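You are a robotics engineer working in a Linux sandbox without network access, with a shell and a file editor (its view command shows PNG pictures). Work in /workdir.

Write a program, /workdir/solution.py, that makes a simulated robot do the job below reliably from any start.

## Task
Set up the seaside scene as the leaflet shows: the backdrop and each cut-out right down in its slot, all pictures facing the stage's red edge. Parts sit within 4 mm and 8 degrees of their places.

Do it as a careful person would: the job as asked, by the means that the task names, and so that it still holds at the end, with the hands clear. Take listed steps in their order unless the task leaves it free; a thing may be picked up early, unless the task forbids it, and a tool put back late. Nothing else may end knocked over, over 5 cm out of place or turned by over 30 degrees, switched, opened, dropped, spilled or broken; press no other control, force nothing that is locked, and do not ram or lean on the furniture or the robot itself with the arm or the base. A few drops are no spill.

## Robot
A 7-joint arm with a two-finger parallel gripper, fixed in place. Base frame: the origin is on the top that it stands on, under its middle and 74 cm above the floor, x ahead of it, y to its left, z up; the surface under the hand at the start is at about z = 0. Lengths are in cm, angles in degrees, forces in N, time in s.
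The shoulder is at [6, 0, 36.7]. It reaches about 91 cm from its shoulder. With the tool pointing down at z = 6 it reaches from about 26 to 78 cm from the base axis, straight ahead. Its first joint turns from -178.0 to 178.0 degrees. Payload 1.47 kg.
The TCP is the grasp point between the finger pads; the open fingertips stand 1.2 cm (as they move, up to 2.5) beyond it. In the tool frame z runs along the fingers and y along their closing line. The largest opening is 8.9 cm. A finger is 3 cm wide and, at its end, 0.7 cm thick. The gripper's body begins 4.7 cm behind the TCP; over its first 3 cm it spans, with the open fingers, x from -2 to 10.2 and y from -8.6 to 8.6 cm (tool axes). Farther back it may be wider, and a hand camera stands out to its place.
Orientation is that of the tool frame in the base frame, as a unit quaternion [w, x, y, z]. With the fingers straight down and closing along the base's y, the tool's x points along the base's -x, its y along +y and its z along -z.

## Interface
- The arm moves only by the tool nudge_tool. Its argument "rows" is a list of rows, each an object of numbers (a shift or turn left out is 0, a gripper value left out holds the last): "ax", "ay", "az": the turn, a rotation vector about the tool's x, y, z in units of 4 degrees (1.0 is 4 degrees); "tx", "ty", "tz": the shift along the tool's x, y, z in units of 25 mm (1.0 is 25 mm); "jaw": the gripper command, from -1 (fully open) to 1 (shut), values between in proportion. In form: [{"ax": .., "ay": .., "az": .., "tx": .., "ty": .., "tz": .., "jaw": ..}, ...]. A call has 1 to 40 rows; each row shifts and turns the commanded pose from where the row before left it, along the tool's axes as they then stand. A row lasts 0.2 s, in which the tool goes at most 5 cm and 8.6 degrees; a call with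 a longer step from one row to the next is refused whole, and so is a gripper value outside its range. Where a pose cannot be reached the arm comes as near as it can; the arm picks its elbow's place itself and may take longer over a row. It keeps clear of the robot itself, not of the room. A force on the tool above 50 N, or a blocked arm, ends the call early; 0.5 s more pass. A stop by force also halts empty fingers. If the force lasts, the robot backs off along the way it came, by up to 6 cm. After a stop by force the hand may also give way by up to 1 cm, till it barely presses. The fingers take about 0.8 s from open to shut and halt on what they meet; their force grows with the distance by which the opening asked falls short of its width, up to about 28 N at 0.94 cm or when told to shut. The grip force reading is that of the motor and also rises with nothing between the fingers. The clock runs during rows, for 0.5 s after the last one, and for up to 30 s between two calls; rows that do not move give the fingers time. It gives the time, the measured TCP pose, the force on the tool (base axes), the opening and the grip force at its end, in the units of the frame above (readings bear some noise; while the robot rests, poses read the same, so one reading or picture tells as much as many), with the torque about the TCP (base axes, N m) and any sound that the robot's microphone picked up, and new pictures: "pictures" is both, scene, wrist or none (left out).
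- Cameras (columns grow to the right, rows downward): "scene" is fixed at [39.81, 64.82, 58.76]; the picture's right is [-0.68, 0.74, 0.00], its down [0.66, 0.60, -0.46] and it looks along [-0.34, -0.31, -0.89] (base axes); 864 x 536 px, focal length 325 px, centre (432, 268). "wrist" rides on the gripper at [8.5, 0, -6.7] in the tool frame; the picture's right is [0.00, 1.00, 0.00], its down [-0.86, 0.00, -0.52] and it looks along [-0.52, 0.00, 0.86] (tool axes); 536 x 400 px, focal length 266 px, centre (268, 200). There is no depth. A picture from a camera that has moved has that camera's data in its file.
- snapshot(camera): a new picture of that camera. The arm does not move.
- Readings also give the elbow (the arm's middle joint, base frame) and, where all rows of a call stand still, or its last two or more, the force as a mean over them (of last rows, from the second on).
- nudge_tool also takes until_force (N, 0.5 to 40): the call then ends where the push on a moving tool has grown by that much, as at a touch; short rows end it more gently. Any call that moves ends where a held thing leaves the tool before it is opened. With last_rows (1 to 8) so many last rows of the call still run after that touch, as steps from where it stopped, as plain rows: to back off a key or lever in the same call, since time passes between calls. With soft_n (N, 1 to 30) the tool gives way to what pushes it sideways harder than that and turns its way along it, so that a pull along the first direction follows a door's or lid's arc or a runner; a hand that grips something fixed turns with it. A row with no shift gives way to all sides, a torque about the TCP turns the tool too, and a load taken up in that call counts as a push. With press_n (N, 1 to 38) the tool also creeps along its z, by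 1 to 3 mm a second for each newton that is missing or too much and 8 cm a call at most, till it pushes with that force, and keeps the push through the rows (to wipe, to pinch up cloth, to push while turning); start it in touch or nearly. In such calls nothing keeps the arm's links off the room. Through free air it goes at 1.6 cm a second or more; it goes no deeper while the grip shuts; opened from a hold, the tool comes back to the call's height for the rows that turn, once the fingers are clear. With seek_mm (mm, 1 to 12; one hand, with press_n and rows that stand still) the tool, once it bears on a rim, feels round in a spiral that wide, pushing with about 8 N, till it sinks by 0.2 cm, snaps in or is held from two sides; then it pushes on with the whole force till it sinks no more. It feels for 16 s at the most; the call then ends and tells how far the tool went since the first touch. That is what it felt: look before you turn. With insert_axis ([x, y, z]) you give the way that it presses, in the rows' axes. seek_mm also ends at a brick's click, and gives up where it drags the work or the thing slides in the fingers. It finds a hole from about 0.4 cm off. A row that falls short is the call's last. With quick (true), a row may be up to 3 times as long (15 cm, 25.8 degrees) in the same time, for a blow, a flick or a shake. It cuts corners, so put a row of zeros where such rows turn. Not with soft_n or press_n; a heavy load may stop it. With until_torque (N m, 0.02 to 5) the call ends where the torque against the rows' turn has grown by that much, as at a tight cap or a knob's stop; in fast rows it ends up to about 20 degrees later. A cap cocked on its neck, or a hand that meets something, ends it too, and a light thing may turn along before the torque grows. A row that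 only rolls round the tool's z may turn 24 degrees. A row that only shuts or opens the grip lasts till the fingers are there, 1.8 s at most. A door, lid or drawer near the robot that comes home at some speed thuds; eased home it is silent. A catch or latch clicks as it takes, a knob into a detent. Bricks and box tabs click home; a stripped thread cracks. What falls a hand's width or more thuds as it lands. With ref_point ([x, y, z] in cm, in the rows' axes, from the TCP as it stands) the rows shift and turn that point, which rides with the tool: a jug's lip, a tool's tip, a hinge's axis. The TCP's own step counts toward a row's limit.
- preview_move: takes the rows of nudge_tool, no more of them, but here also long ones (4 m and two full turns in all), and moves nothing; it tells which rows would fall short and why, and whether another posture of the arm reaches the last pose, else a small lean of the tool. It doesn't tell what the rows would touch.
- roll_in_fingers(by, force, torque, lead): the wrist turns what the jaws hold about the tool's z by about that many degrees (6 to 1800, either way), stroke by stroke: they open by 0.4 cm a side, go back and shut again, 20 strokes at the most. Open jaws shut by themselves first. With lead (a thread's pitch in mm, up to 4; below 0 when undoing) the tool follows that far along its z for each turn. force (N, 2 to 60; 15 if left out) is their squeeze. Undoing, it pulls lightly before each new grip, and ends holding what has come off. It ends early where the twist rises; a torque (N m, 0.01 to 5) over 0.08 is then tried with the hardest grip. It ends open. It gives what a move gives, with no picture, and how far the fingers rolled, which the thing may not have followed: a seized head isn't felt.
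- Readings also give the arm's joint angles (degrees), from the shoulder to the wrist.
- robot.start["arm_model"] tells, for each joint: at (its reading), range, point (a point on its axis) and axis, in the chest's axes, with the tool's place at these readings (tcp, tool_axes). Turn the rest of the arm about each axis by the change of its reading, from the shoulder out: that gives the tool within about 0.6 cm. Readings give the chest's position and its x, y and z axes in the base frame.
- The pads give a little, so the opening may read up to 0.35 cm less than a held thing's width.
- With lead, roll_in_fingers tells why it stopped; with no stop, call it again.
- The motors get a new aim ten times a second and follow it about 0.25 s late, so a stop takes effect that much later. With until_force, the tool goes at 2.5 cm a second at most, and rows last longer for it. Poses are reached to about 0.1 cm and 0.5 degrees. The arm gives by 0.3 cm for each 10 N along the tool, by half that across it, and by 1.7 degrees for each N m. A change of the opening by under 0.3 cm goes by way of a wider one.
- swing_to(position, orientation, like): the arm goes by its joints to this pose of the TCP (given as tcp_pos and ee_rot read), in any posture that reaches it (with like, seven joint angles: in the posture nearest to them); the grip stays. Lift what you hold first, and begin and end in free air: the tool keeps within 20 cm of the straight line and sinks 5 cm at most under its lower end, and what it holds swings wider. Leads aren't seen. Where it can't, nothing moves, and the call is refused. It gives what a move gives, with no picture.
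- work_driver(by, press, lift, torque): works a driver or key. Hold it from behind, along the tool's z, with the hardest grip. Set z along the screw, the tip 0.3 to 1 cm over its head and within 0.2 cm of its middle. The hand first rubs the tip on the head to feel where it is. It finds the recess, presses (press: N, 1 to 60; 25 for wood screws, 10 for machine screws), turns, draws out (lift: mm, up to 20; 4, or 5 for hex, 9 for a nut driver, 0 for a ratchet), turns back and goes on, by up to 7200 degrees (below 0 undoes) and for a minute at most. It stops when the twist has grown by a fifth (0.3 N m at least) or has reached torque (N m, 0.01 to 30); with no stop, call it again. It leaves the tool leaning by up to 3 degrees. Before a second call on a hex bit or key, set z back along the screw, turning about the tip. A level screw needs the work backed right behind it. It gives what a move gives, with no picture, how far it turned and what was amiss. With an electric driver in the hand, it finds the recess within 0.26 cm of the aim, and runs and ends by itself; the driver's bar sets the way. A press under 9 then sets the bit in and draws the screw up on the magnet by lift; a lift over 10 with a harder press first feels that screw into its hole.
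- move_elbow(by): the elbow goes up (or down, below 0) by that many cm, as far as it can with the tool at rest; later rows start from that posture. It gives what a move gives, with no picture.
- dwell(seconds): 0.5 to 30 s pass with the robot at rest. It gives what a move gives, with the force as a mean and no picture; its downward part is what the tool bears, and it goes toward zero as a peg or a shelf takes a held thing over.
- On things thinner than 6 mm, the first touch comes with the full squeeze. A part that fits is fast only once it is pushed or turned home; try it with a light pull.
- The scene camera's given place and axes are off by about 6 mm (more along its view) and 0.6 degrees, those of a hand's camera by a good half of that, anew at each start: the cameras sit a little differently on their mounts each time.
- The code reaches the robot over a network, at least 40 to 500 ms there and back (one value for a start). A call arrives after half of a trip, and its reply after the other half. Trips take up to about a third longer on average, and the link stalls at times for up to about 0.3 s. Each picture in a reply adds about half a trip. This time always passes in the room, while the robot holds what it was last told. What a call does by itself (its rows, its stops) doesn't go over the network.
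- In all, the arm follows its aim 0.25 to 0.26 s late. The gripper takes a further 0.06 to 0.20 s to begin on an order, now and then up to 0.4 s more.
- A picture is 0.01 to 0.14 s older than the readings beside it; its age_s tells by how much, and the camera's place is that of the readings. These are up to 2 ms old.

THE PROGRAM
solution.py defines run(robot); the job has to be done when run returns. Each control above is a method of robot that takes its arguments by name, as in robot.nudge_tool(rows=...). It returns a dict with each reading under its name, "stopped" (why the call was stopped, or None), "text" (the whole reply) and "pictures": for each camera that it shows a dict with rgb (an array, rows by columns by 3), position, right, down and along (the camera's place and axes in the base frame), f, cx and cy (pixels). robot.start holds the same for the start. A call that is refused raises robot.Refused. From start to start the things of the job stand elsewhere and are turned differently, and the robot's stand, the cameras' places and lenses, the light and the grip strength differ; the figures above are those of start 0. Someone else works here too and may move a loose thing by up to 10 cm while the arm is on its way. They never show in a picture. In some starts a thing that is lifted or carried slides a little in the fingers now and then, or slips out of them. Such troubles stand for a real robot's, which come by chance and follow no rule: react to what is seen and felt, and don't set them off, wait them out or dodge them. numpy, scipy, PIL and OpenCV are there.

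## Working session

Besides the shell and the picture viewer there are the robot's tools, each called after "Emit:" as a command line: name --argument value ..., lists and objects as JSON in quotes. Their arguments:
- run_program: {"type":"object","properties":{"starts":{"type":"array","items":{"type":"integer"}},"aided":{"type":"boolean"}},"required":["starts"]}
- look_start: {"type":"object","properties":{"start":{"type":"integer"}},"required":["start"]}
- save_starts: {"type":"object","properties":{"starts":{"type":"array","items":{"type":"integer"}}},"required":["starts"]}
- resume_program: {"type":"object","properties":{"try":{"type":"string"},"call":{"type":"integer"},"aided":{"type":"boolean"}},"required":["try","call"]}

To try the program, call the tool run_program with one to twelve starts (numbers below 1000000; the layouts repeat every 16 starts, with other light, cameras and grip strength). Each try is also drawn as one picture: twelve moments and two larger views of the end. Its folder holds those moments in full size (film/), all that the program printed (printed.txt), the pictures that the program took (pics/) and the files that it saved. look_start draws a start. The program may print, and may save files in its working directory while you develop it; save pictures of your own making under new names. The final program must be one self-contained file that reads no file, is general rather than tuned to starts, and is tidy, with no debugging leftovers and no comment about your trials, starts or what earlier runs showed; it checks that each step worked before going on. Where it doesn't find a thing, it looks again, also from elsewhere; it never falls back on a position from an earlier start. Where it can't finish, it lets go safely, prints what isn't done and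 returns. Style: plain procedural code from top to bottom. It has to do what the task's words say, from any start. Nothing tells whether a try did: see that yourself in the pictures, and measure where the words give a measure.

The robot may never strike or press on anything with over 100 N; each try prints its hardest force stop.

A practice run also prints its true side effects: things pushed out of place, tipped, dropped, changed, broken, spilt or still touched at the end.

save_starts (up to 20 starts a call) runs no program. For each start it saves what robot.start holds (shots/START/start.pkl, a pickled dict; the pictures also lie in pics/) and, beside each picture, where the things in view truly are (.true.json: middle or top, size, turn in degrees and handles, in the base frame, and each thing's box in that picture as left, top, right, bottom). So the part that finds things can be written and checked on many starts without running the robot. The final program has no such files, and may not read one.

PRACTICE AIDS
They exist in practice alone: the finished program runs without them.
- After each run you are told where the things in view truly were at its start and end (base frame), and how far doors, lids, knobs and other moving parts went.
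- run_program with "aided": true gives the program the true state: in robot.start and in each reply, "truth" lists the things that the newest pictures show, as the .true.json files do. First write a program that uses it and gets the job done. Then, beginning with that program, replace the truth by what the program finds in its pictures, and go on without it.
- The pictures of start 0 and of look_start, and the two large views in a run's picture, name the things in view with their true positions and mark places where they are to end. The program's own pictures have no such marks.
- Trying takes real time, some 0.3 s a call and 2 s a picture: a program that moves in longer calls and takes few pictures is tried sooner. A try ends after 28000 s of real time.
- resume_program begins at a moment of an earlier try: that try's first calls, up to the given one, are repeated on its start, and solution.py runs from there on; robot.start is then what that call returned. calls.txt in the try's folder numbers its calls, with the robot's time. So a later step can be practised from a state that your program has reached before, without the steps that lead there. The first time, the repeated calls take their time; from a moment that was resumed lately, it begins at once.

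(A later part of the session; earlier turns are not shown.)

```bash
cd /workdir; sed -n 1,330p solution.py | cut -c1-140
```

```text
"""Sets up the seaside scene: backdrop first, then the cut-outs row by row, as the leaflet's steps show.

Lengths are in cm and angles in degrees; a pose is a 4 x 4 matrix in the base frame.
The stage's frame lies in the middle of its top, with x pointing away from the red edge and z up.
A part's frame lies where its tab begins, with its picture facing -x and its top towards z.
"""
from functools import cache
from itertools import islice, product
from types import SimpleNamespace

import cv2
import numpy as np
from numpy.linalg import inv, norm
from scipy.optimize import least_squares
from scipy.spatial.transform import Rotation

# The leaflet: each part and its slot in the stage's frame, in the order of the steps.
LEAFLET = {
    "backdrop": (8, 0),
    "pine tree": (3, -10.5), "balloon": (3, -3.5), "lighthouse": (3, 10.5),
    "beach hut": (-2, -10.5), "sailing boat": (-2, 3.5),
    "sandcastle": (-7, 3.5), "parasol": (-7, -3.5), "camper van": (-7, 10.5),
}
# The stage's slots: middle and half the length of the mouth.
SLOTS = [(x, y, 1.7) for x in (-7, -2, 3) for y in (-10.5, -3.5, 3.5, 10.5)] + [(8, 0, 10.3)]
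THICK, TAB = 0.6, 1.4                       # a part's thickness and its tab's length
RACK, BOARD, TABLE = -0.6, -2.2, -3.3       # heights of their tops, from the stage's top
SHOULDER = np.array([6.0, 0])               # where the arm's first joint stands
STAND = [(-14, -13, 7, 14, 22, 10), (2, -4, 10, 10, 4, 45)]     # the robot's own plate and column
OPEN = 1.6                                  # the opening with which the empty hand travels
BLURS = (0.12, 0.3, 0.7)                    # the fine, middle and coarse scale of matching
SURE = 0.18                                 # the likeness above which a part counts as seen

# How freely a pose is varied in matching, as three shifts and three turns in the part's frame.
FREE, UPRIGHT, FLAT, PLAY = (1, 1, 1, 12, 12, 12), (1, 1, 0, 0, 0, 0), (0, 1, 1, 12, 0, 0), (0, 0.3, 0, 0, 10, 0)
# Rounds of matching: the scale, how many poses are kept, how often each is varied, and by how much.
FINE = [(1, 5, 40, 0.25), (0, 1, 120, 0.08), (0, 1, 120, 0.03)]

PAINTS = dict(
    white=(235, 235, 235), black=(55, 55, 55), red=(190, 58, 50), sand=(200, 174, 99), orange=(235, 120, 46),
    yellow=(250, 205, 70), brown=(100, 72, 40), green=(48, 100, 58), hill=(90, 128, 75), blue=(60, 105, 170),
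    haze=(156, 194, 225), teal=(53, 135, 131), pink=(214, 90, 140), sky=(121, 167, 208), sea=(63, 119, 150),
    wood=(236, 190, 141), cream=(225, 202, 162), shade=(110, 98, 78))

# Shapes in mm, as seen from the front, from the middle of the line where the part meets its tab. The first
# shape of a part is its outline. "|" starts a right half that is mirrored, "o" an oval (middle, half axes).
PRINTS = {
    "backdrop": """white | 135,0 135,130; sky | 135,53 135,130; haze | 135,53 135,85; sea | 135,17 135,53
        sand | 135,0 135,17; hill 41,53 50,65 75,72 100,74 115,82 135,85 135,53; yellow o -42,105 10,10
        white o -98,111 22,8; white o 6,87 22,8; white o 93,113 22,8""",
    "lighthouse": """white | 23.5,0 22,4 18,7 13,10 9.5,71 12,71 12,77 8,77 8,85 10,86 1.5,97
        black | 22.5,0 20,4 13,7.5 0,9; black | 3,8 3,16; red | 11.5,17 11,28; red | 10,39 9.5,50
        red | 8,61 7.5,72; black | 11,72 11,76; sand | 6.5,76 6.5,86; red | 8.5,86 0,95""",
    "balloon": """white | 21,0 20,3 15,5.5 7.5,7.5 7.5,13 10,30 24.5,52 27,60 27.5,67 26,76 21.5,84 15,90 5,94.5
        orange | 8,30 22.5,52 26,64 24.5,75 20,83 14,89 3,93; yellow | 6,30 16,52 19.5,65 17.5,78 12,88 3,92
        orange | 4,30 11,52 12.5,65 11.5,78 2,92; red | 1.5,30 4.5,60 4,80 1,92; brown | 6,4 6,14""",
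    "pine tree": """white | 20.5,0 19,3 13,6 5,7.5 5,11 27,13 27,15 17,27 21.5,29 21.5,31 14.5,43 16.5,46 11,58 12,61 \
            2,89
        green | 3,12.5 25.5,14 11.5,29 20.5,30 9,46 15.5,46 8,60 10.5,60 0,86.5; hill | 19,0 17,3 10,5.5 0,6
        brown | 3.5,6 3.5,12.5""",
    "sailing boat": """white 26,0 26,4 24,6.5 28.5,14 27.5,17 5.5,62 11,66 0,71 -2,70 -2,60 -29,16 -29,13 -24,6.5 \
            -26,4 -26,0
        red | 21.5,4 26,12; blue | 25,0 24,4.5; blue 1.5,30 19.5,30 17,35 1.5,35; brown | 1,15 1,68
        red 1,63 9.5,66 1,69""",
    "beach hut": """white | 22.5,0 22.5,4 21.5,5 21.5,32 26.5,35.5 26,37.5 1.5,60; black | 22,33.5 25,36 0,58
        blue | 20.5,3 20.5,35 0,52; haze | 16.5,3 16.5,38; blue | 14,3 14,38; haze | 11,3 11,38; blue | 8,3 8,38
        white | 7,3 7,32; haze | 4,21 4,29; white o 0,42 3.5,3.5; brown | 21,0 21,3.5""",
    "camper van": """white 27.5,0 27.5,3.5 23.5,5.5 28.5,8 28.5,20 27,26 20,37 10,38.5 9,41.5 -22.5,41.5 -24,37 \
            -28,33.5 -28.5,8 -23.5,5.5 -27.5,3.5 -27.5,0
        teal 27,8 27,19 25.5,25 19.5,35 -25,35 -27,32 -27,8; white | 27,17 27,19; sand | 26,0 26,3
        haze -23,23 -13,23 -13,32 -23,32; haze -10,23 0,23 0,32 -10,32; haze 6,23 23.5,23 19,32 6,32
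        black o -15.5,8 6,6; black o 15.5,8 6,6; white o -15.5,8 2.7,2.7; white o 15.5,8 2.7,2.7""",
    "sandcastle": """white 27.5,0 26,3 22.5,6.5 22.5,27.5 8.5,29.5 8.5,33.5 4,36 10.5,40 0,45 -2,44 -2,36.5 -8.5,34 \
            -8.5,29.5 -22.5,27.5 -22.5,6.5 -26,3 -27.5,0
        sand | 26,0 21,6 21,26 11,26 11,18 7,18 7,32; brown | 4,2.5 3.5,9 0,13; brown o -16,16.5 1.2,2.7
        brown o 16,16.5 1.2,2.7; red 0,37 8.5,40 0,43""",
    "parasol": """white 24.5,0 23,3 16.5,6 16,13 11,16.5 2.5,18 2.5,28 28.5,29.5 27.5,35 23,42.5 14,49 2.5,51.5 \
            2.5,55 -2.5,55 -2.5,51.5 -14,49 -23,42.5 -27.5,35 -28.5,29.5 -2.5,28 -2.5,8 -13,7 -22,4 -24.5,0
        pink | 27,31 26,35 21.5,42 13,47.5 0,50; white | 18.5,31 16,40 9,47 0,50; pink | 9.5,31 8,40 4.5,47 0,50
        sand | 23,0 20,3 12,5.5 0,6; yellow o 10,9 5.3,5.3; blue o 10,9 2,5; black | 0.6,6 0.6,31""",
}


# ---------------------------------------------------------------- poses and shapes

def pose(shift=(0, 0, 0), turn=(0, 0, 0)):
    """The pose, or stack of poses, with this shift and this rotation vector."""
    shift, turn = np.broadcast_arrays(np.array(shift, float), np.array(turn, float))
    result = np.tile(np.eye(4), (*shift.shape[:-1], 1, 1))
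    rotations = Rotation.from_rotvec(np.radians(turn).reshape(-1, 3)).as_matrix()
    result[..., :3, :3] = rotations.reshape(*shift.shape, 3)
    result[..., :3, 3] = shift
    return result


def apply(frame, points):
    return np.asarray(points) @ frame[:3, :3].T + frame[:3, 3]


def turn_of(frame):
    return np.degrees(Rotation.from_matrix(frame[..., :3, :3]).as_rotvec())


def heading(vector):
    return np.degrees(np.arctan2(vector[1], vector[0]))


def tilt(tool):
    """How far the fingers point away from straight down."""
    return np.degrees(np.arccos(np.clip(-tool[..., 2, 2], -1, 1)))


def is_near(one, other, distance):
    return norm((one - other)[:3, 3]) < distance and norm(turn_of(inv(one) @ other)) < 15


def raised(frame, by):
    return pose((0, 0, by)) @ frame


def turned(frame, about, turn):
    """The frame turned about a point of its own."""
    return frame @ pose(about, turn) @ pose(-np.array(about, float))


def pointing_down(yaw):
    return pose(turn=(0, 0, yaw)) @ np.diag([-1.0, 1, -1, 1])


def between(start, goal, share):
    """The poses at these shares of the straight way from start to goal."""
    share = np.asarray(share, float)[..., None]
    result = start @ pose(turn=share * turn_of(inv(start) @ goal))
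    result[..., :3, 3] += share * (goal[:3, 3] - start[:3, 3])
    return result


def path(start, goal, step):
    """Poses from start to goal, at most step cm and twice as many degrees apart."""
    change = inv(start) @ goal
    count = int(max(norm(change[:3, 3]) / step, norm(turn_of(change)) / (2 * step))) + 1
    return between(start, goal, np.linspace(0, 1, count + 1))


def grid(*axes):
    return np.array(list(product(*axes)), float)


def shapes(text):
    """The coloured polygons of a print, in cm."""
    for entry in text.replace("\n", ";").split(";"):
        paint, *words = entry.split()
        points = np.array([word.split(",") for word in words if "," in word], float) / 10
        if words[0] == "|":
            points = np.vstack([points, points[::-1] * [-1, 1]])
        elif words[0] == "o":
            angles = np.linspace(0, 2 * np.pi, 16, endpoint=False)
            points = points[0] + points[1] * np.column_stack([np.cos(angles), np.sin(angles)])
        yield paint, points


def make_model(text, grain, tab):
    """Turns a print into coloured sample points and outline points at each scale, and into boxes."""
    polygons = list(shapes(text))
    outline = polygons[0][1]
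    low, high = outline.min(0), outline.max(0)
    picture = np.zeros((*np.int32((high - low)[::-1] * 20) + 1, 4), np.float32)
    for paint, points in polygons:
        cv2.fillPoly(picture, [np.int32(np.round((points - low) * 20))], (*PAINTS[paint], 1))
    inside = cv2.distanceTransform(np.pad(np.uint8(picture[..., 3]), 1), cv2.DIST_L2, 3)[1:-1, 1:-1]
    foot = [(-tab, 0), (-tab, -TAB), (tab, -TAB), (tab, 0)] if tab else []
    ring = np.vstack([outline, *foot, outline[0]]) * [-1, 1]
    length = np.append(0, np.cumsum(norm(np.diff(ring, axis=0), axis=1)))

    def along_outline(places):
        return np.column_stack([np.interp(places, length, values, period=length[-1]) for values in ring.T])

    levels = []
    for blur, count in zip(grain * np.array(BLURS), (500, 120, 40)):
        soft = cv2.GaussianBlur(picture, (0, 0), 12 * blur)
        rows, cols = np.random.default_rng(0).permutation(np.argwhere(inside > 12 * blur))[:count].T
        places = np.linspace(0, length[-1], count // 4 + 12, endpoint=False)
        before, after = along_outline(places - blur), along_outline(places + blur)
        rim, normals = (before + after) / 2, (after - before)[:, ::-1] * [-1, 1]
        levels.append(SimpleNamespace(
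            blur=blur, points=np.float32((np.column_stack([cols, rows]) / 20 + low) * [-1, 1]),
            colours=soft[rows, cols, :3] / soft[rows, cols, 3:], rim=np.float32(rim),
            normals=np.float32(normals / norm(normals, axis=1, keepdims=True))))
    rim = along_outline(np.linspace(0, length[-1], 600))
    boxes = [(-THICK / 2, -tab, -TAB, THICK / 2, tab, 0)]
    cuts = np.linspace(0, high[1], 5)
    for bottom, top in zip(cuts, cuts[1:]):
        sides = rim[(rim[:, 1] >= bottom) & (rim[:, 1] <= top), 0]
        boxes.append((-THICK / 2, sides.min(), bottom, THICK / 2, sides.max(), top))
    return SimpleNamespace(
        levels=levels, boxes=np.array(boxes), tab=tab, grain=grain,
        height=high[1], middle=np.array([0, 0, high[1] / 2]), area=picture[..., 3].sum() / 400,
        rim=np.pad(rim, ((0, 0), (1, 0))), face=np.pad(levels[0].points, ((0, 0), (1, 0))))


MODELS = {name: make_model(text, *((2, 10.0) if name == "backdrop" else (1, 1.4))) for name, text in PRINTS.items()}
STAGE = make_model("cream | 150,0 150,200; red | 145,2 145,10" + "".join(
    f"; shade o {10 * y},{10 * x + 100} {11 * half},6" for x, y, half in SLOTS), 3, 0)
STAGE_PRINT = pose((-10, 0, -THICK / 2), (0, 90, 0))        # where that print lies in the stage's frame


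# ---------------------------------------------------------------- clearance

def fingertip(gap):
    """How far the fingertips stand beyond the TCP at this opening."""
    return np.sqrt(5.5 ** 2 - (gap / 2 - 0.9) ** 2) - 3


def hand_boxes(gap):
    """Two pads, two fingers, then links, knuckles, body, plug, camera and wrist, as corners in the tool's frame."""
    tip, half, knuckle = fingertip(gap), gap / 2, 5.3 + 0.38 * gap
    return np.array([
        (-1.5, half, tip - 1.5, 1.5, half + 0.8, tip), (-1.5, -half - 0.8, tip - 1.5, 1.5, -half, tip),
        (-1.5, half, tip - 3.8, 1.5, half + 1.2, tip - 1.5), (-1.5, -half - 1.2, tip - 3.8, 1.5, -half, tip - 1.5),
        (-1.5, -half - 2.8, -5, 1.5, half + 2.8, tip - 4.2), (-0.8, -knuckle, -9, 0.8, knuckle, tip - 6.05),
        (-3, -5.3, -16, 3, 5.3, -4.7), (-5.8, -2, -13, 0, 2, -7.8), (0, -1.6, -12, 10.8, 1.6, -6),
        (-5, -5, -28, 5, 5, -15)])


def solids(frame, corners):
    """Boxes with these corners in that frame, as their poses and half sizes."""
    corners = np.array(corners, float)
    return frame @ pose((corners[:, :3] + corners[:, 3:]) / 2), (corners[:, 3:] - corners[:, :3]) / 2


def hand_solids(gap):
    return solids(np.eye(4), hand_boxes(gap))


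def joined(groups):
    return tuple(np.concatenate(items) for items in zip(*groups))


def obstacles(job, without=None):
    """The table, the board with its handles, the wall, the leaning leaflet, the stage, the racks and the parts."""
    groups = [solids(job.site, [(-99, -99, -20, 99, 99, TABLE), (-11, -36, -9, 18, 36, BOARD)]),
              solids(job.site, [(-2, 33.5, -9, 9, 35.5, 0.9), (-2, -35.5, -9, 9, -33.5, 0.9)]),
              solids(job.site, [(37, -99, -9, 99, 99, 99)]),
              solids(job.site @ pose((19.5, 0, TABLE), (0, 30, 0)), [(0, -99, 0, 20, 99, 32)]),
              solids(job.stage, [(-10, -15, -9, 10, 15, 0)])]
    for name, rack in job.racks.items():
        half = MODELS[name].tab + 2.3
        groups.append(solids(rack, [(-1.1, -half, -9, 1.1, half, 0)]))
    groups += [solids(where, MODELS[name].boxes) for name, where in job.where.items() if name != without]
    return joined(groups)


def distances(tool, moving, fixed):
    """For each fixed box, its least distance from the boxes that ride with the tool; below 0 where they meet."""
    relative = inv(tool @ moving[0])[:, None] @ fixed[0]
    axes, offset = relative[..., :3, :3], relative[..., :3, 3]
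    ours = abs(offset) - moving[1][:, None] - np.einsum("abij,bj->abi", abs(axes), fixed[1])
    theirs = abs(np.einsum("abij,abi->abj", axes, offset)) - fixed[1] - np.einsum("abij,ai->abj", abs(axes), moving[1])
    return np.maximum(ours.max(-1), theirs.max(-1)).min(0)


def clearance(tools, moving, fixed):
    return min(distances(tool, moving, fixed).min() for tool in np.reshape(tools, (-1, 4, 4)))


def sight_lengths(eye, rays, fixed):
    """How far along each ray from the eye the first of the boxes stands."""
    local = inv(fixed[0])[:, :3]
    start, steps = local @ np.append(eye, 1), np.einsum("bij,nj->nbi", local[..., :3], rays) + 1e-9
    one, other = (-fixed[1] - start) / steps, (fixed[1] - start) / steps
    near, far = np.minimum(one, other).max(-1), np.maximum(one, other).min(-1)
    return np.where((0 < near) & (near < far), near, 200).min(1)


def wrist_turn(tool):
    """About how far the last joint stands from the middle of its range."""
    return (heading(tool[:3, 0]) - heading(tool[:2, 3] - SHOULDER) + 180) % 360 - 180


def is_handy(tool):
    """Whether the fingers don't point up and the wrist keeps away from the robot's column."""
    return tilt(tool) < 95 and norm(apply(tool, (0, 0, -25))[:2] - SHOULDER) > 18


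def route(job, start, goal, moving, fixed, room=2.0):
    """The lowest clear way from start to goal: straight, or through a lane between the rows. None if there is none."""
    margin = np.minimum(room, np.minimum(distances(start, moving, fixed), distances(goal, moving, fixed)) - 0.1)

    def is_clear(tool):
        berth = min(22, *(norm(end[:2, 3] - SHOULDER) + norm((tool - end)[:2, 3]) / 2 for end in (start, goal))) - 1.5
        return norm(tool[:2, 3] - SHOULDER) > berth and (distances(tool, moving, fixed) > margin).all()

    low, high = sorted((start[2, 3], goal[2, 3]))
    turning = norm(turn_of(inv(start) @ goal)) > 20
    lanes = sorted((0, 6) if turning else np.arange(-12, 12.0), key=lambda x: abs(x - (inv(job.stage) @ goal)[0, 3]))
    for height, lane in product(np.arange(min(high, low + 8), high + 22, 3), [None] + lanes):
        first, last = (raised(end, max(0, height - end[2, 3])) for end in (start, goal))
        ways = [start, first, last, goal]
        if lane is not None:
            ways[2:2] = [pose((lane - (inv(job.stage) @ end)[0, 3]) * job.stage[:3, 0]) @ end for end in (first, last)]
        if abs(wrist_turn(start) - wrist_turn(goal)) > 130:
            half = len(ways) // 2
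            middle = (ways[half - 1] + ways[half])[:3, 3] / 2
            yaw = heading(SHOULDER - middle[:2]) + (wrist_turn(start) + wrist_turn(goal)) / 2
            ways.insert(half, pose(middle) @ pointing_down(yaw))
        legs = [(a, b) for a, b in zip(ways, ways[1:]) if not np.allclose(a, b, atol=1e-3)]
        if all(is_clear(tool) for a, b in legs[::-1] for tool in path(a, b, 1.5)):
            return [b for a, b in legs]
    return None


# ---------------------------------------------------------------- moving

def note(job, reply):
    w, x, y, z = reply["ee_rot"]
    job.tool = pose(reply["tcp_pos"], np.degrees(Rotation.from_quat([x, y, z, w]).as_rotvec()))
    job.gap, job.reply = reply["finger_gap"], reply


def rows_along(poses):
    changes = inv(np.array(poses[:-1])) @ np.array(poses[1:])
    values = np.hstack([changes[:, :3, 3] / 2.5, turn_of(changes) / 4])
    return [dict(zip(("tx", "ty", "tz", "ax", "ay", "az"), row)) for row in values.tolist()]


def move(job, goal, step=4.0, rest=0, **options):
    """Moves straight to the goal, keeps track of the commanded pose, and tells whether the tool got there."""
    poses = path(job.aim, goal, step)
    if len(poses) > 38:
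        poses = between(job.aim, goal, np.linspace(0, 1, 38))
```

```bash
cd /workdir; sed -n 330,760p solution.py | cut -c1-140
```

```text
        poses = between(job.aim, goal, np.linspace(0, 1, 38))
    note(job, job.robot.nudge_tool(rows=rows_along(poses) + [{}] * rest, **options))
    arrived = not job.reply["stopped"] and norm(job.tool[:3, 3] - goal[:3, 3]) < 0.7
    trust = min(0.8, 0.35 + norm(goal[:3, 3] - job.aim[:3, 3]) / 30)
    job.aim = between(goal, job.tool, trust) if arrived else job.tool
    return arrived


def follow(job, ways, step=4.0):
    """Goes through these poses; gives up at a stop, but not where the arm falls a little short."""
    return all(move(job, way, step) or not job.reply["stopped"] and norm((job.tool - way)[:3, 3]) < 2 for way in ways)


def set_gap(job, gap):
    note(job, job.robot.nudge_tool(rows=[{"jaw": float(np.clip(1 - 2 * gap / 8.9, -1, 1))}]))


def in_reach(job, ways):
    poses = [job.aim]
    for way in ways:
        poses += list(path(poses[-1], way, 30 if len(poses) > 20 else 12)[1:])
    try:
        return job.robot.preview_move(rows=rows_along(poses))["text"].startswith("every row is in reach")
    except job.robot.Refused:
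        return False


def rise(job, height):
    """Goes up to that height: straight, or else away from the column with the fingers turning down."""
    hand, fixed = hand_solids(OPEN), obstacles(job)
    outward = pose(turn=(0, 0, heading(job.tool[:2, 3] - SHOULDER)))[:3, 0]
    upright = pose(job.tool[:3, 3]) @ pointing_down(heading(-job.tool[:3, 0]))
    for out, tool in product((0, 6, 14), (job.tool, upright)):
        goal = pose(out * outward) @ raised(tool, max(0, height - tool[2, 3]))
        if clearance(path(job.tool, goal, 1.5)[1:], hand, fixed) > 0 and in_reach(job, [goal]) and follow(job, [goal]):
            return True
    return False


def swing(job, goal):
    """Rises clear of the work, then goes by the joints to a goal high up, elbow on top and wrist unwound."""
    if job.tool[2, 3] < goal[2, 3] - 5 and not rise(job, goal[2, 3] - 4):
        return False
    x, y, z, w = Rotation.from_matrix(goal[:3, :3]).as_quat().tolist()
    posture = np.array([heading(goal[:2, 3] - SHOULDER), 0, 0, 110, 0, 80, -wrist_turn(goal)]).tolist()
    try:
        note(job, job.robot.swing_to(position=goal[:3, 3].tolist(), orientation=[w, x, y, z], like=posture))
    except job.robot.Refused:
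        return False
    job.aim = job.tool
    return not job.reply["stopped"]


# ---------------------------------------------------------------- looking

def newest_view(job):
    picture = job.reply["pictures"]["wrist"]
    camera = np.eye(4)
    camera[:3] = np.transpose([picture[key] for key in ("right", "down", "along", "position")])
    lens = np.array([[picture["f"], 0, picture["cx"] - 0.5], [0, picture["f"], picture["cy"] - 0.5], [0, 0, 1]])
    rgb = np.float32(picture["rgb"])
    depth = np.full_like(rgb[..., 0], 200)
    return SimpleNamespace(rgb=rgb, camera=camera, lens=lens, depth=depth, blurred={}, changed=None)


def line_of_sight(bearing, elevation):
    return (pose(turn=(0, 0, bearing)) @ pose(turn=(0, elevation, 0)))[:3, 0]


def viewpoint(job, target, bearing, elevation, distance, yaw):
    """The tool's pose at which the target shows along this bearing and elevation, clear of the fingers."""
    sight = line_of_sight(bearing, elevation)
    camera = pointing_down(yaw) @ job.camera
    ray = camera[:3, :3] @ [0, -np.sin(0.25), np.cos(0.25)]
    axis = np.cross(ray, sight)
    camera = pose(turn=axis / (norm(axis) + 1e-9) * np.degrees(np.arccos(min(1, ray @ sight)))) @ camera
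    camera[:3, 3] = target - distance * sight
    return camera @ inv(job.camera)


def look(job, target, bearing, elevation, distance, yaws=None):
    """A picture of the target from that viewpoint; None if the arm can't take it."""
    hand, fixed = hand_solids(OPEN), obstacles(job)
    yaws = yaws or bearing + np.arange(-180, 180, 30)
    goals = [viewpoint(job, target, bearing, elevation, distance, yaw) for yaw in yaws]
    goals.sort(key=lambda goal: norm(turn_of(inv(job.aim) @ goal)) + 1.5 * tilt(goal))
    for goal in goals[:4]:
        ways = route(job, job.aim, goal, hand, fixed) if clearance(goal, hand, fixed) > 2 else None
        if ways is not None and in_reach(job, ways + [goal]):
            if follow(job, ways[:-1]) and move(job, goal, rest=1, pictures="wrist"):
                return newest_view(job)
    return None


def screens(job, name):
    """What may hide the named part."""
    return joined([obstacles(job, name), solids(np.eye(4), STAND)])


def add_depth(job, name, view):
    """Notes for each pixel the depth at which it meets the fingers or a known thing other than the named part."""
    height, width = view.depth.shape
    camera, fingers = view.camera @ job.mount, solids(view.camera @ inv(job.camera), hand_boxes(OPEN)[:5])
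    pixels = grid(np.arange(1.5, height // 4 * 4, 4), np.arange(1.5, width // 4 * 4, 4), [1])[:, [1, 0, 2]]
    rays = pixels @ (camera[:3, :3] @ inv(view.lens)).T
    depth = sight_lengths(camera[:3, 3], rays, joined([screens(job, name), fingers]))
    view.depth, view.blurred = cv2.resize(np.float32(depth).reshape(height // 4, -1), (width, height)), {}


def look_round(job, name, target, directions, count, distance):
    """So many pictures of the target from these bearings and elevations, open views first."""
    def is_blocked(direction):
        sight = line_of_sight(*direction)
        return sight_lengths(target - (0, 0, 1.5) - distance * sight, [sight], screens(job, name))[0] < distance - 3

    views = []
    for direction in sorted(directions, key=is_blocked):
        view = look(job, target, *direction, distance) or look(job, target, *direction, distance + 8)
        if view:
            add_depth(job, name, view)
            views.append(view)
        if len(views) == count:
            break
    return views


def colours_at(picture, pixels):
    """The picture's colours at homogeneous pixel positions, given as [row, axis, column]."""
    depth = np.maximum(pixels[:, 2], 1)
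    return cv2.remap(picture, np.float32(pixels[:, 0] / depth), np.float32(pixels[:, 1] / depth), cv2.INTER_LINEAR)


def pixels_of(job, view, frame, points):
    """Where rows of points, given in that frame, lie in the picture."""
    return np.swapaxes(apply(view.lens @ (inv(view.camera @ job.mount) @ frame)[:3], points), 1, 2)


def hue_of(colours):
    """The median of these colours, scaled to a green of 1."""
    colours = np.float32(colours).reshape(-1, 3) + 1
    return np.median(colours / colours[:, 1:2], axis=0)


def contrast(difference, hue, light):
    """The squared size of colour differences, in units of a change of hue and a change of brightness."""
    red, green, blue = np.moveaxis(difference, -1, 0)
    of_hue = ((red - green) ** 2 + (blue - green) ** 2) / np.float32(2 * hue ** 2)
    return of_hue + ((red + green + blue) / (3 * light)) ** 2


def average(values, weights):
    return np.einsum("ij...,ij->i...", values, weights / (weights.sum(1, keepdims=True) + np.float32(0.01)))


def compare(job, model, view, level, in_camera, eye):
    """For poses of the model before one camera: how well the picture shows its print or bare back and its outline,
    what share of it is in open sight, and what share lies where the picture is marked as changed."""
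    samples, face = model.levels[level], np.sign(eye[:, :1]) * THICK / 2
    to_pixels = np.float32(view.lens @ in_camera[:, :3])
    if samples.blur not in view.blurred:
        soft = cv2.GaussianBlur(view.rgb, (0, 0), 5 * samples.blur) / job.tint
        view.blurred[samples.blur] = np.dstack([soft, view.depth])

    def sampled(points, plane, slack):
        pixels = to_pixels[..., 1:3] @ points.T + to_pixels[..., 3:] + to_pixels[..., :1] * plane[:, None]
        values = colours_at(view.blurred[samples.blur], pixels)
        return values[..., :3], np.clip(4 * (values[..., 3] - pixels[:, 2] + slack), 0, 1), pixels

    found, shown, pixels = sampled(samples.points, face, 0)
    wanted = np.where(face[:, None] < 0, samples.colours, np.float32(PAINTS["wood"]))
    found = found * (average(wanted, shown).mean(1) / (average(found, shown).mean(1) + 1))[:, None, None]
    paint = average(1 / (1 + contrast(found - wanted, np.where(face < 0, 22, 10), 55)), shown)
    found, wanted = (colours - average(colours, shown)[:, None] for colours in (found, wanted))
    apart, *spreads = (average(contrast(colours, 22, 55), shown) for colours in (found - wanted, found, wanted))
    printed, plain = np.maximum(1 - apart / (sum(spreads) + 1e-3), 0), 0.7 / (1 + 3 * apart / model.grain ** 2)
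    pattern = np.where(face[:, 0] < 0, printed, plain)
    wall_shows = eye[:, 1:] @ samples.normals.T > (samples.rim * samples.normals).sum(1)
    plane, step = np.where(wall_shows, -face, face), np.float32(0.8 * samples.blur) * samples.normals
    (inner, _, _), (outer, rim_shown, _) = (sampled(rim, plane, 1) for rim in (samples.rim - step, samples.rim + step))
    fallen = np.clip(20 - 20 * in_camera[:, :3, 2] @ view.camera[2, :3], 0, 1)
    rim_shown[:, samples.rim[:, 1] < 0.05] *= fallen[:, None]
    edge = average(1 - 1 / (1 + contrast(np.log((inner + 8) / (outer + 8)), 0.06, 0.25)), rim_shown)
    doubt = 0.15 * (1 + level)
    changed = 1 if view.changed is None else colours_at(view.changed, pixels).mean(1)
    return np.sqrt(paint) * edge * (doubt + (1 - doubt) * pattern), shown.mean(1), changed


def likeness(job, model, poses, views, level):
    """How well the pictures show the model at each pose, from 0 to 1; one that shows little of it counts less."""
    if len(poses) > 2000:
        batches = (poses[i:i + 2000] for i in range(0, len(poses), 2000))
        return np.concatenate([likeness(job, model, batch, views, level) for batch in batches])
    total, weights, fresh = np.zeros(len(poses)), np.full(len(poses), 0.3), np.ones(len(poses))
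    for view in views:
        in_camera = inv(view.camera @ job.mount) @ poses
        eye = np.float32(-np.einsum("nij,ni->nj", in_camera[:, :3, :3], in_camera[:, :3, 3]))
        right, down, depth = (in_camera[:, :3] @ np.append(model.middle, 1)).T
        facing = np.clip(3 * abs(eye[:, 0]) / norm(eye - model.middle, axis=1) - 0.4, 0, 1)
        seen = (abs(right) < depth) & (abs(down) < 0.75 * depth) & ((facing > 0) | (view.changed is not None))
        if seen.any():
            score, shown, changed = compare(job, model, view, level, in_camera[seen], eye[seen])
            weight = facing[seen] * np.clip(2 * shown - 0.8, 0, 1)
            total[seen] += weight * score
            weights[seen] += weight
            fresh[seen] *= 0.15 + 0.85 * changed
    return fresh * total / weights


def best_pose(job, model, poses, views, freedom, schedule, pivot=(0, 0, 0)):
    """Keeps the likeliest poses and improves them by ever smaller random steps; gives the best and its likeness."""
    poses, pivot = np.reshape(poses, (-1, 4, 4)), pose(pivot)
    for level, keep, tries, step in schedule:
        poses = poses[np.argsort(-likeness(job, model, poses, views, level))[:keep]]
        for size in (step, 0.8 * step, 0.65 * step, 0.5 * step):
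            steps = job.random.normal(size=(len(poses), tries, 6)) * size * np.array(freedom)
            steps[:, 0] = 0
            trials = poses[:, None] @ pivot @ pose(steps[..., :3], steps[..., 3:] / model.grain) @ inv(pivot)
            scores = likeness(job, model, trials.reshape(-1, 4, 4), views, level).reshape(-1, tries)
            poses = trials[np.arange(len(poses)), scores.argmax(1)]
    return poses[scores.max(1).argmax()], scores.max()


# ---------------------------------------------------------------- finding the stage

def stage_edges():
    """Points on the slots' mouths and on the stage's rim, and for each the direction from light to dark."""
    edges = [(10, y, 0, 1, 0, 0) for y in range(-14, 15, 2)]
    for side in (-1, 1):
        edges += [(x, 15 * side, 0, 0, side, 0) for x in range(-8, 10, 2)]
        for x, y, half in SLOTS:
            along = np.linspace(0.6 - half, half - 0.6, int(half) + 2)
            edges += [(x + 0.55 * side, y + d, 0, -side, 0, 0) for d in along]
            edges += [(x + d, y + half * side, 0, 0, -side, 0) for d in (-0.15, 0.15)]
    return np.hsplit(np.array(edges, float), 2)


def fit_stage(job, views, guess, calibrate=False):
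    """Fits the stage's place to its edges in the pictures, and with calibrate the camera's seat on the hand too.

    Tells whether the edges agree; if they don't, nothing is changed.
    """
    points, normals = stage_edges()
    trial = SimpleNamespace(stage=guess, mount=job.mount)
    for reach in (0.9, 0.6, 0.3, 0.3):
        offsets = np.arange(-reach - 0.1, reach + 0.11, 0.025)
        probes, sightings = points[:, None] + offsets[:, None] * normals[:, None], []
        for view in views:
            colours = colours_at(view.rgb, pixels_of(trial, view, trial.stage, probes)) / job.tint
            light = colours[..., :2].mean(-1)
            drop = light[:, :-8] - light[:, 8:]
            peak, size = drop.argmax(1), drop.max(1)
            bright = colours[np.arange(len(peak)), peak] + 1
            cream = contrast(np.log(bright / PAINTS["cream"]), 0.15, 99) < 1
            good = cream & (size > 0.2 * bright[:, 1]) & (light.min(1) > 5) & (peak > 0) & (peak < drop.shape[1] - 1)
            weights = np.maximum(drop - 0.7 * size[:, None], 1e-9) * (abs(np.arange(drop.shape[1]) - peak[:, None]) < 8)
            found = points + normals * (weights @ offsets[4:-4] / weights.sum(1))[:, None]
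            sightings.append((view, good, apply(inv(view.camera @ trial.mount) @ trial.stage, found[good])))

        def changed(x):
            extra = x[4:] * calibrate
            return trial.stage @ pose((x[0], x[1], extra[0]), (0, 0, x[2])), trial.mount @ pose(extra[1:4], extra[4:])

        def misses(x):
            stage, mount = changed(x)
            result = [0.01 * x]
            for view, good, rays in sightings:
                camera = inv(stage) @ view.camera @ mount
                rays = rays @ camera[:3, :3].T
                hits = camera[:3, 3] - rays * camera[2, 3] / rays[:, 2:]
                result.append(((hits - points[good]) * normals[good]).sum(1) - x[3])
            return np.concatenate(result)

        solution = least_squares(misses, np.zeros(11), loss="cauchy", f_scale=reach / 8)
        trial.stage, trial.mount = changed(solution.x)
    agree = abs(solution.fun[11:]) < 0.08
    across = np.concatenate([normals[good, 0] == 0 for _, good, _ in sightings])
    if min((agree & across).sum(), (agree & ~across).sum()) < (50 if calibrate else 8) or agree.mean() < 0.6:
        return False
    for name in job.seated:
        job.where[name] = trial.stage @ inv(job.stage) @ job.where[name]
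    job.stage, job.mount = trial.stage, trial.mount
    return True


def spot_stage(job, view, around):
    """Searches one picture for the stage, turned any way; gives its rough pose, or None."""
    places = grid(np.arange(-40, 41, 1.5), np.arange(-40, 41, 1.5), [0], np.arange(0, 360, 8))
    poses = pose(places[:, :3] + around, places[:, 3:] * [0, 0, 1]) @ STAGE_PRINT
    schedule = [(2, 300, 12, 0.8), (1, 30, 30, 0.4), (0, 3, 60, 0.2)]
    found, score = best_pose(job, STAGE, poses, [view], FLAT, schedule, STAGE.middle)
    return found @ inv(STAGE_PRINT) if score > 0.2 else None


def find_stage(job):
    """Looks down at the table, ever farther round the robot, till the stage shows."""
    first = heading(job.tool[:2, 3])
    for turn in (0, -30, 30, -60, 60, -90, 90, -120, -150):
        target = apply(pose(turn=(0, 0, first + turn)), (45, 0, -TABLE))
        view = look(job, target, first + turn, 85, 42)
        if view:
            job.tint = hue_of(view.rgb)
            found = spot_stage(job, view, target)
            if found is not None and calibrate_camera(job, found):
                return True
    return False


def calibrate_camera(job, guess):
    """Views the stage from several sides, to learn its place, the camera's true seat and the colour of the light."""
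    front, views = heading(guess[:3, 0]), []
    job.stage = job.site = guess
    for bearing, elevation, yaw in [(0, 85, 0), (25, 70, 25), (-135, 72, -40), (-100, 68, -150), (-25, 60, -90)]:
        view = look(job, job.stage[:3, 3], front + bearing, elevation, 27, [front + yaw, front + yaw / 2 - 40])
        found = view and (job.stage if views else spot_stage(job, view, guess[:3, 3]))
        if found is not None:
            job.stage = job.site = found
            views.append(view)
    if len(views) < 3:
        return False
    bare = grid((-4.5, 0.5, 5.5), range(-12, 13, 2), [0])[None]
    colours = [colours_at(view.rgb, pixels_of(job, view, job.stage, bare)) for view in views]
    job.tint = hue_of(colours) / hue_of(PAINTS["cream"])
    fitted = fit_stage(job, views, job.stage, calibrate=True)
    job.site = job.stage
    return fitted


def follow_stage(job, view):
    """Follows the stage, which is loose, in one picture; tells whether it shows there."""
    if fit_stage(job, [view], job.stage):
        return True
    found = spot_stage(job, view, job.stage[:3, 3])
    return found is not None and fit_stage(job, [view], found)


def check_stage(job, views):
    """Follows the stage in these pictures, or else in new ones."""
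    if views and fit_stage(job, views, job.stage):
        return True
    for bearing, elevation in [(0, 75), (-60, 65), (60, 65)]:
        view = look(job, job.stage[:3, 3], heading(job.stage[:3, 0]) + bearing, elevation, 34)
        if view and follow_stage(job, view):
            return True
    return False


# ---------------------------------------------------------------- finding the parts

def find_racks(job):
    """Finds the parts where they stand on either side of the stage, looking from elsewhere for any in doubt."""
    front, scores = heading(job.stage[:3, 0]), dict.fromkeys(MODELS, SURE)
    standing = job.stage @ pose(grid(np.arange(-20, 24, 0.6), np.arange(-40, 40, 0.6), [RACK]))
    sights = [(24, 0, 45), (-24, -35, 45), (-26, -20, 60), (24, 35, 40), (0, 0, 45), (-24, -55, 35), (32, 10, 55)]
    for spot, turn, elevation in sights:
        directions = [(front + turn, elevation), (front + turn + np.sign(spot) * 20, elevation)]
        for view, name in product(look_round(job, None, apply(job.stage, (2, spot, 3)), directions, 1, 30), MODELS):
            found, score = best_pose(job, MODELS[name], standing, [view], UPRIGHT, [(2, 60, 10, 0.4)] + FINE[:2])
            if score > scores[name]:
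                scores[name], job.where[name], job.racks[name] = score, found, found
        if min(scores.values()) > 1.15 * SURE:
            return


def face_views(job, name, where):
    """Two pictures of the part's printed side if it stands, or of the side that is up if it lies."""
    facing = where[:3, 0] * (-1 if where[2, 0] > 0.3 else 1)
    turns = [(0, 40), (30, 58), (-30, 58), (-40, 35), (40, 35), (-55, 45), (55, 45), (0, 65), (-65, 30), (65, 30)]
    if abs(facing[2]) > 0.7:
        facing, turns = job.stage[:3, 0], [(turn, 65) for turn in (0, -100, 100, 180, -50, 50)]
    directions = [(heading(facing) + turn, elevation) for turn, elevation in turns]
    return look_round(job, name, apply(where, MODELS[name].middle), directions, 2, 16 + 8 * MODELS[name].grain)


def settled(job, model, where):
    """The pose near the given one in which the part stands in a slot or lies flat, or None; and its freedom there."""
    if abs(where[2, 0]) < 0.9:
        return slot_at(job, where), UPRIGHT
    side, middle = np.sign(where[2, 0]), apply(where, model.middle)
    heights = job.stage[2, 3] + THICK / 2 + np.array([0, BOARD, TABLE])
    middle[2] = heights[abs(heights - middle[2]).argmin()]
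    flat = pose(middle, (0, 0, heading(-side * where[:3, 2]))) @ pose(turn=(0, -90 * side, 0)) @ pose(-model.middle)
    return flat, FLAT


def measure(job, name, where, views):
    """The part's pose near the given one: right in a slot or lying flat, if the pictures allow that."""
    model, schedule = MODELS[name], [(1, 40, 30, 0.8)] + FINE
    rest, freedom = settled(job, model, where)
    plain, plain_score = where, 0
    if rest is not None:
        plain, plain_score = best_pose(job, model, [rest] * 40, views, freedom, schedule, model.middle)
    free, score = best_pose(job, model, [plain, where] * 20, views, FREE, schedule + FINE[1:], model.middle)
    return (plain, plain_score) if plain_score > 0.88 * score else (free, score)


def survey(job):
    """A picture of the whole work from above, always from the same place, which leaves the arm in an easy posture."""
    front, target = heading(job.site[:3, 0]), apply(job.site, (1, 0, 0))
    goal = viewpoint(job, target, front, 88, 44, front)
    if swing(job, goal) and move(job, goal, pictures="wrist"):
        view = newest_view(job)
    else:
        view = look(job, target, front, 88, 44, [front])
    check_stage(job, [view] if view else [])
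    return view


def mark_changes(job, name, before, after):
    """Marks what differs between two surveys; where the part stood before, that tells little."""
    def flat_pixels(view, frame, points):
        across, down, depth = pixels_of(job, view, frame, [points])[0]
        return np.float32(np.column_stack([across, down]) / depth[:, None])

    marks = grid((-10, 10), (-30, 30), [0])
    warp = cv2.getPerspectiveTransform(flat_pixels(before, job.site, marks), flat_pixels(after, job.site, marks))
    old = cv2.warpPerspective(before.rgb, warp, before.rgb.shape[1::-1], borderMode=cv2.BORDER_REPLICATE)
    old, new = (np.log(cv2.GaussianBlur(rgb, (0, 0), 1.2) + 15) for rgb in (old, after.rgb))
    new -= np.median(new - old, axis=(0, 1))
    shifted = [np.roll(old, shift, (0, 1)) for shift in product((-1, 0, 1), repeat=2)]
    difference = np.min([contrast(new - other, 0.025, 0.2) for other in shifted], axis=0)
    after.changed = np.float32(np.clip(difference - 0.4, 0, 1))
    if name in job.racks:
        corners = np.vstack([MODELS[name].rim + (x, 0, 0) for x in (-0.6, 0.6)])
        cv2.fillConvexPoly(after.changed, cv2.convexHull(np.int32(flat_pixels(after, job.racks[name], corners))), 0.4)


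def likely_spots(job, model, after, around):
    """Where to search: where the part left the fingers, where the survey shows changes, then farther afield."""
    around = np.append(around[:2], job.stage[2, 3])
    spots = [(around, 2 + 0.7 * model.height)]
    if after is not None:
```

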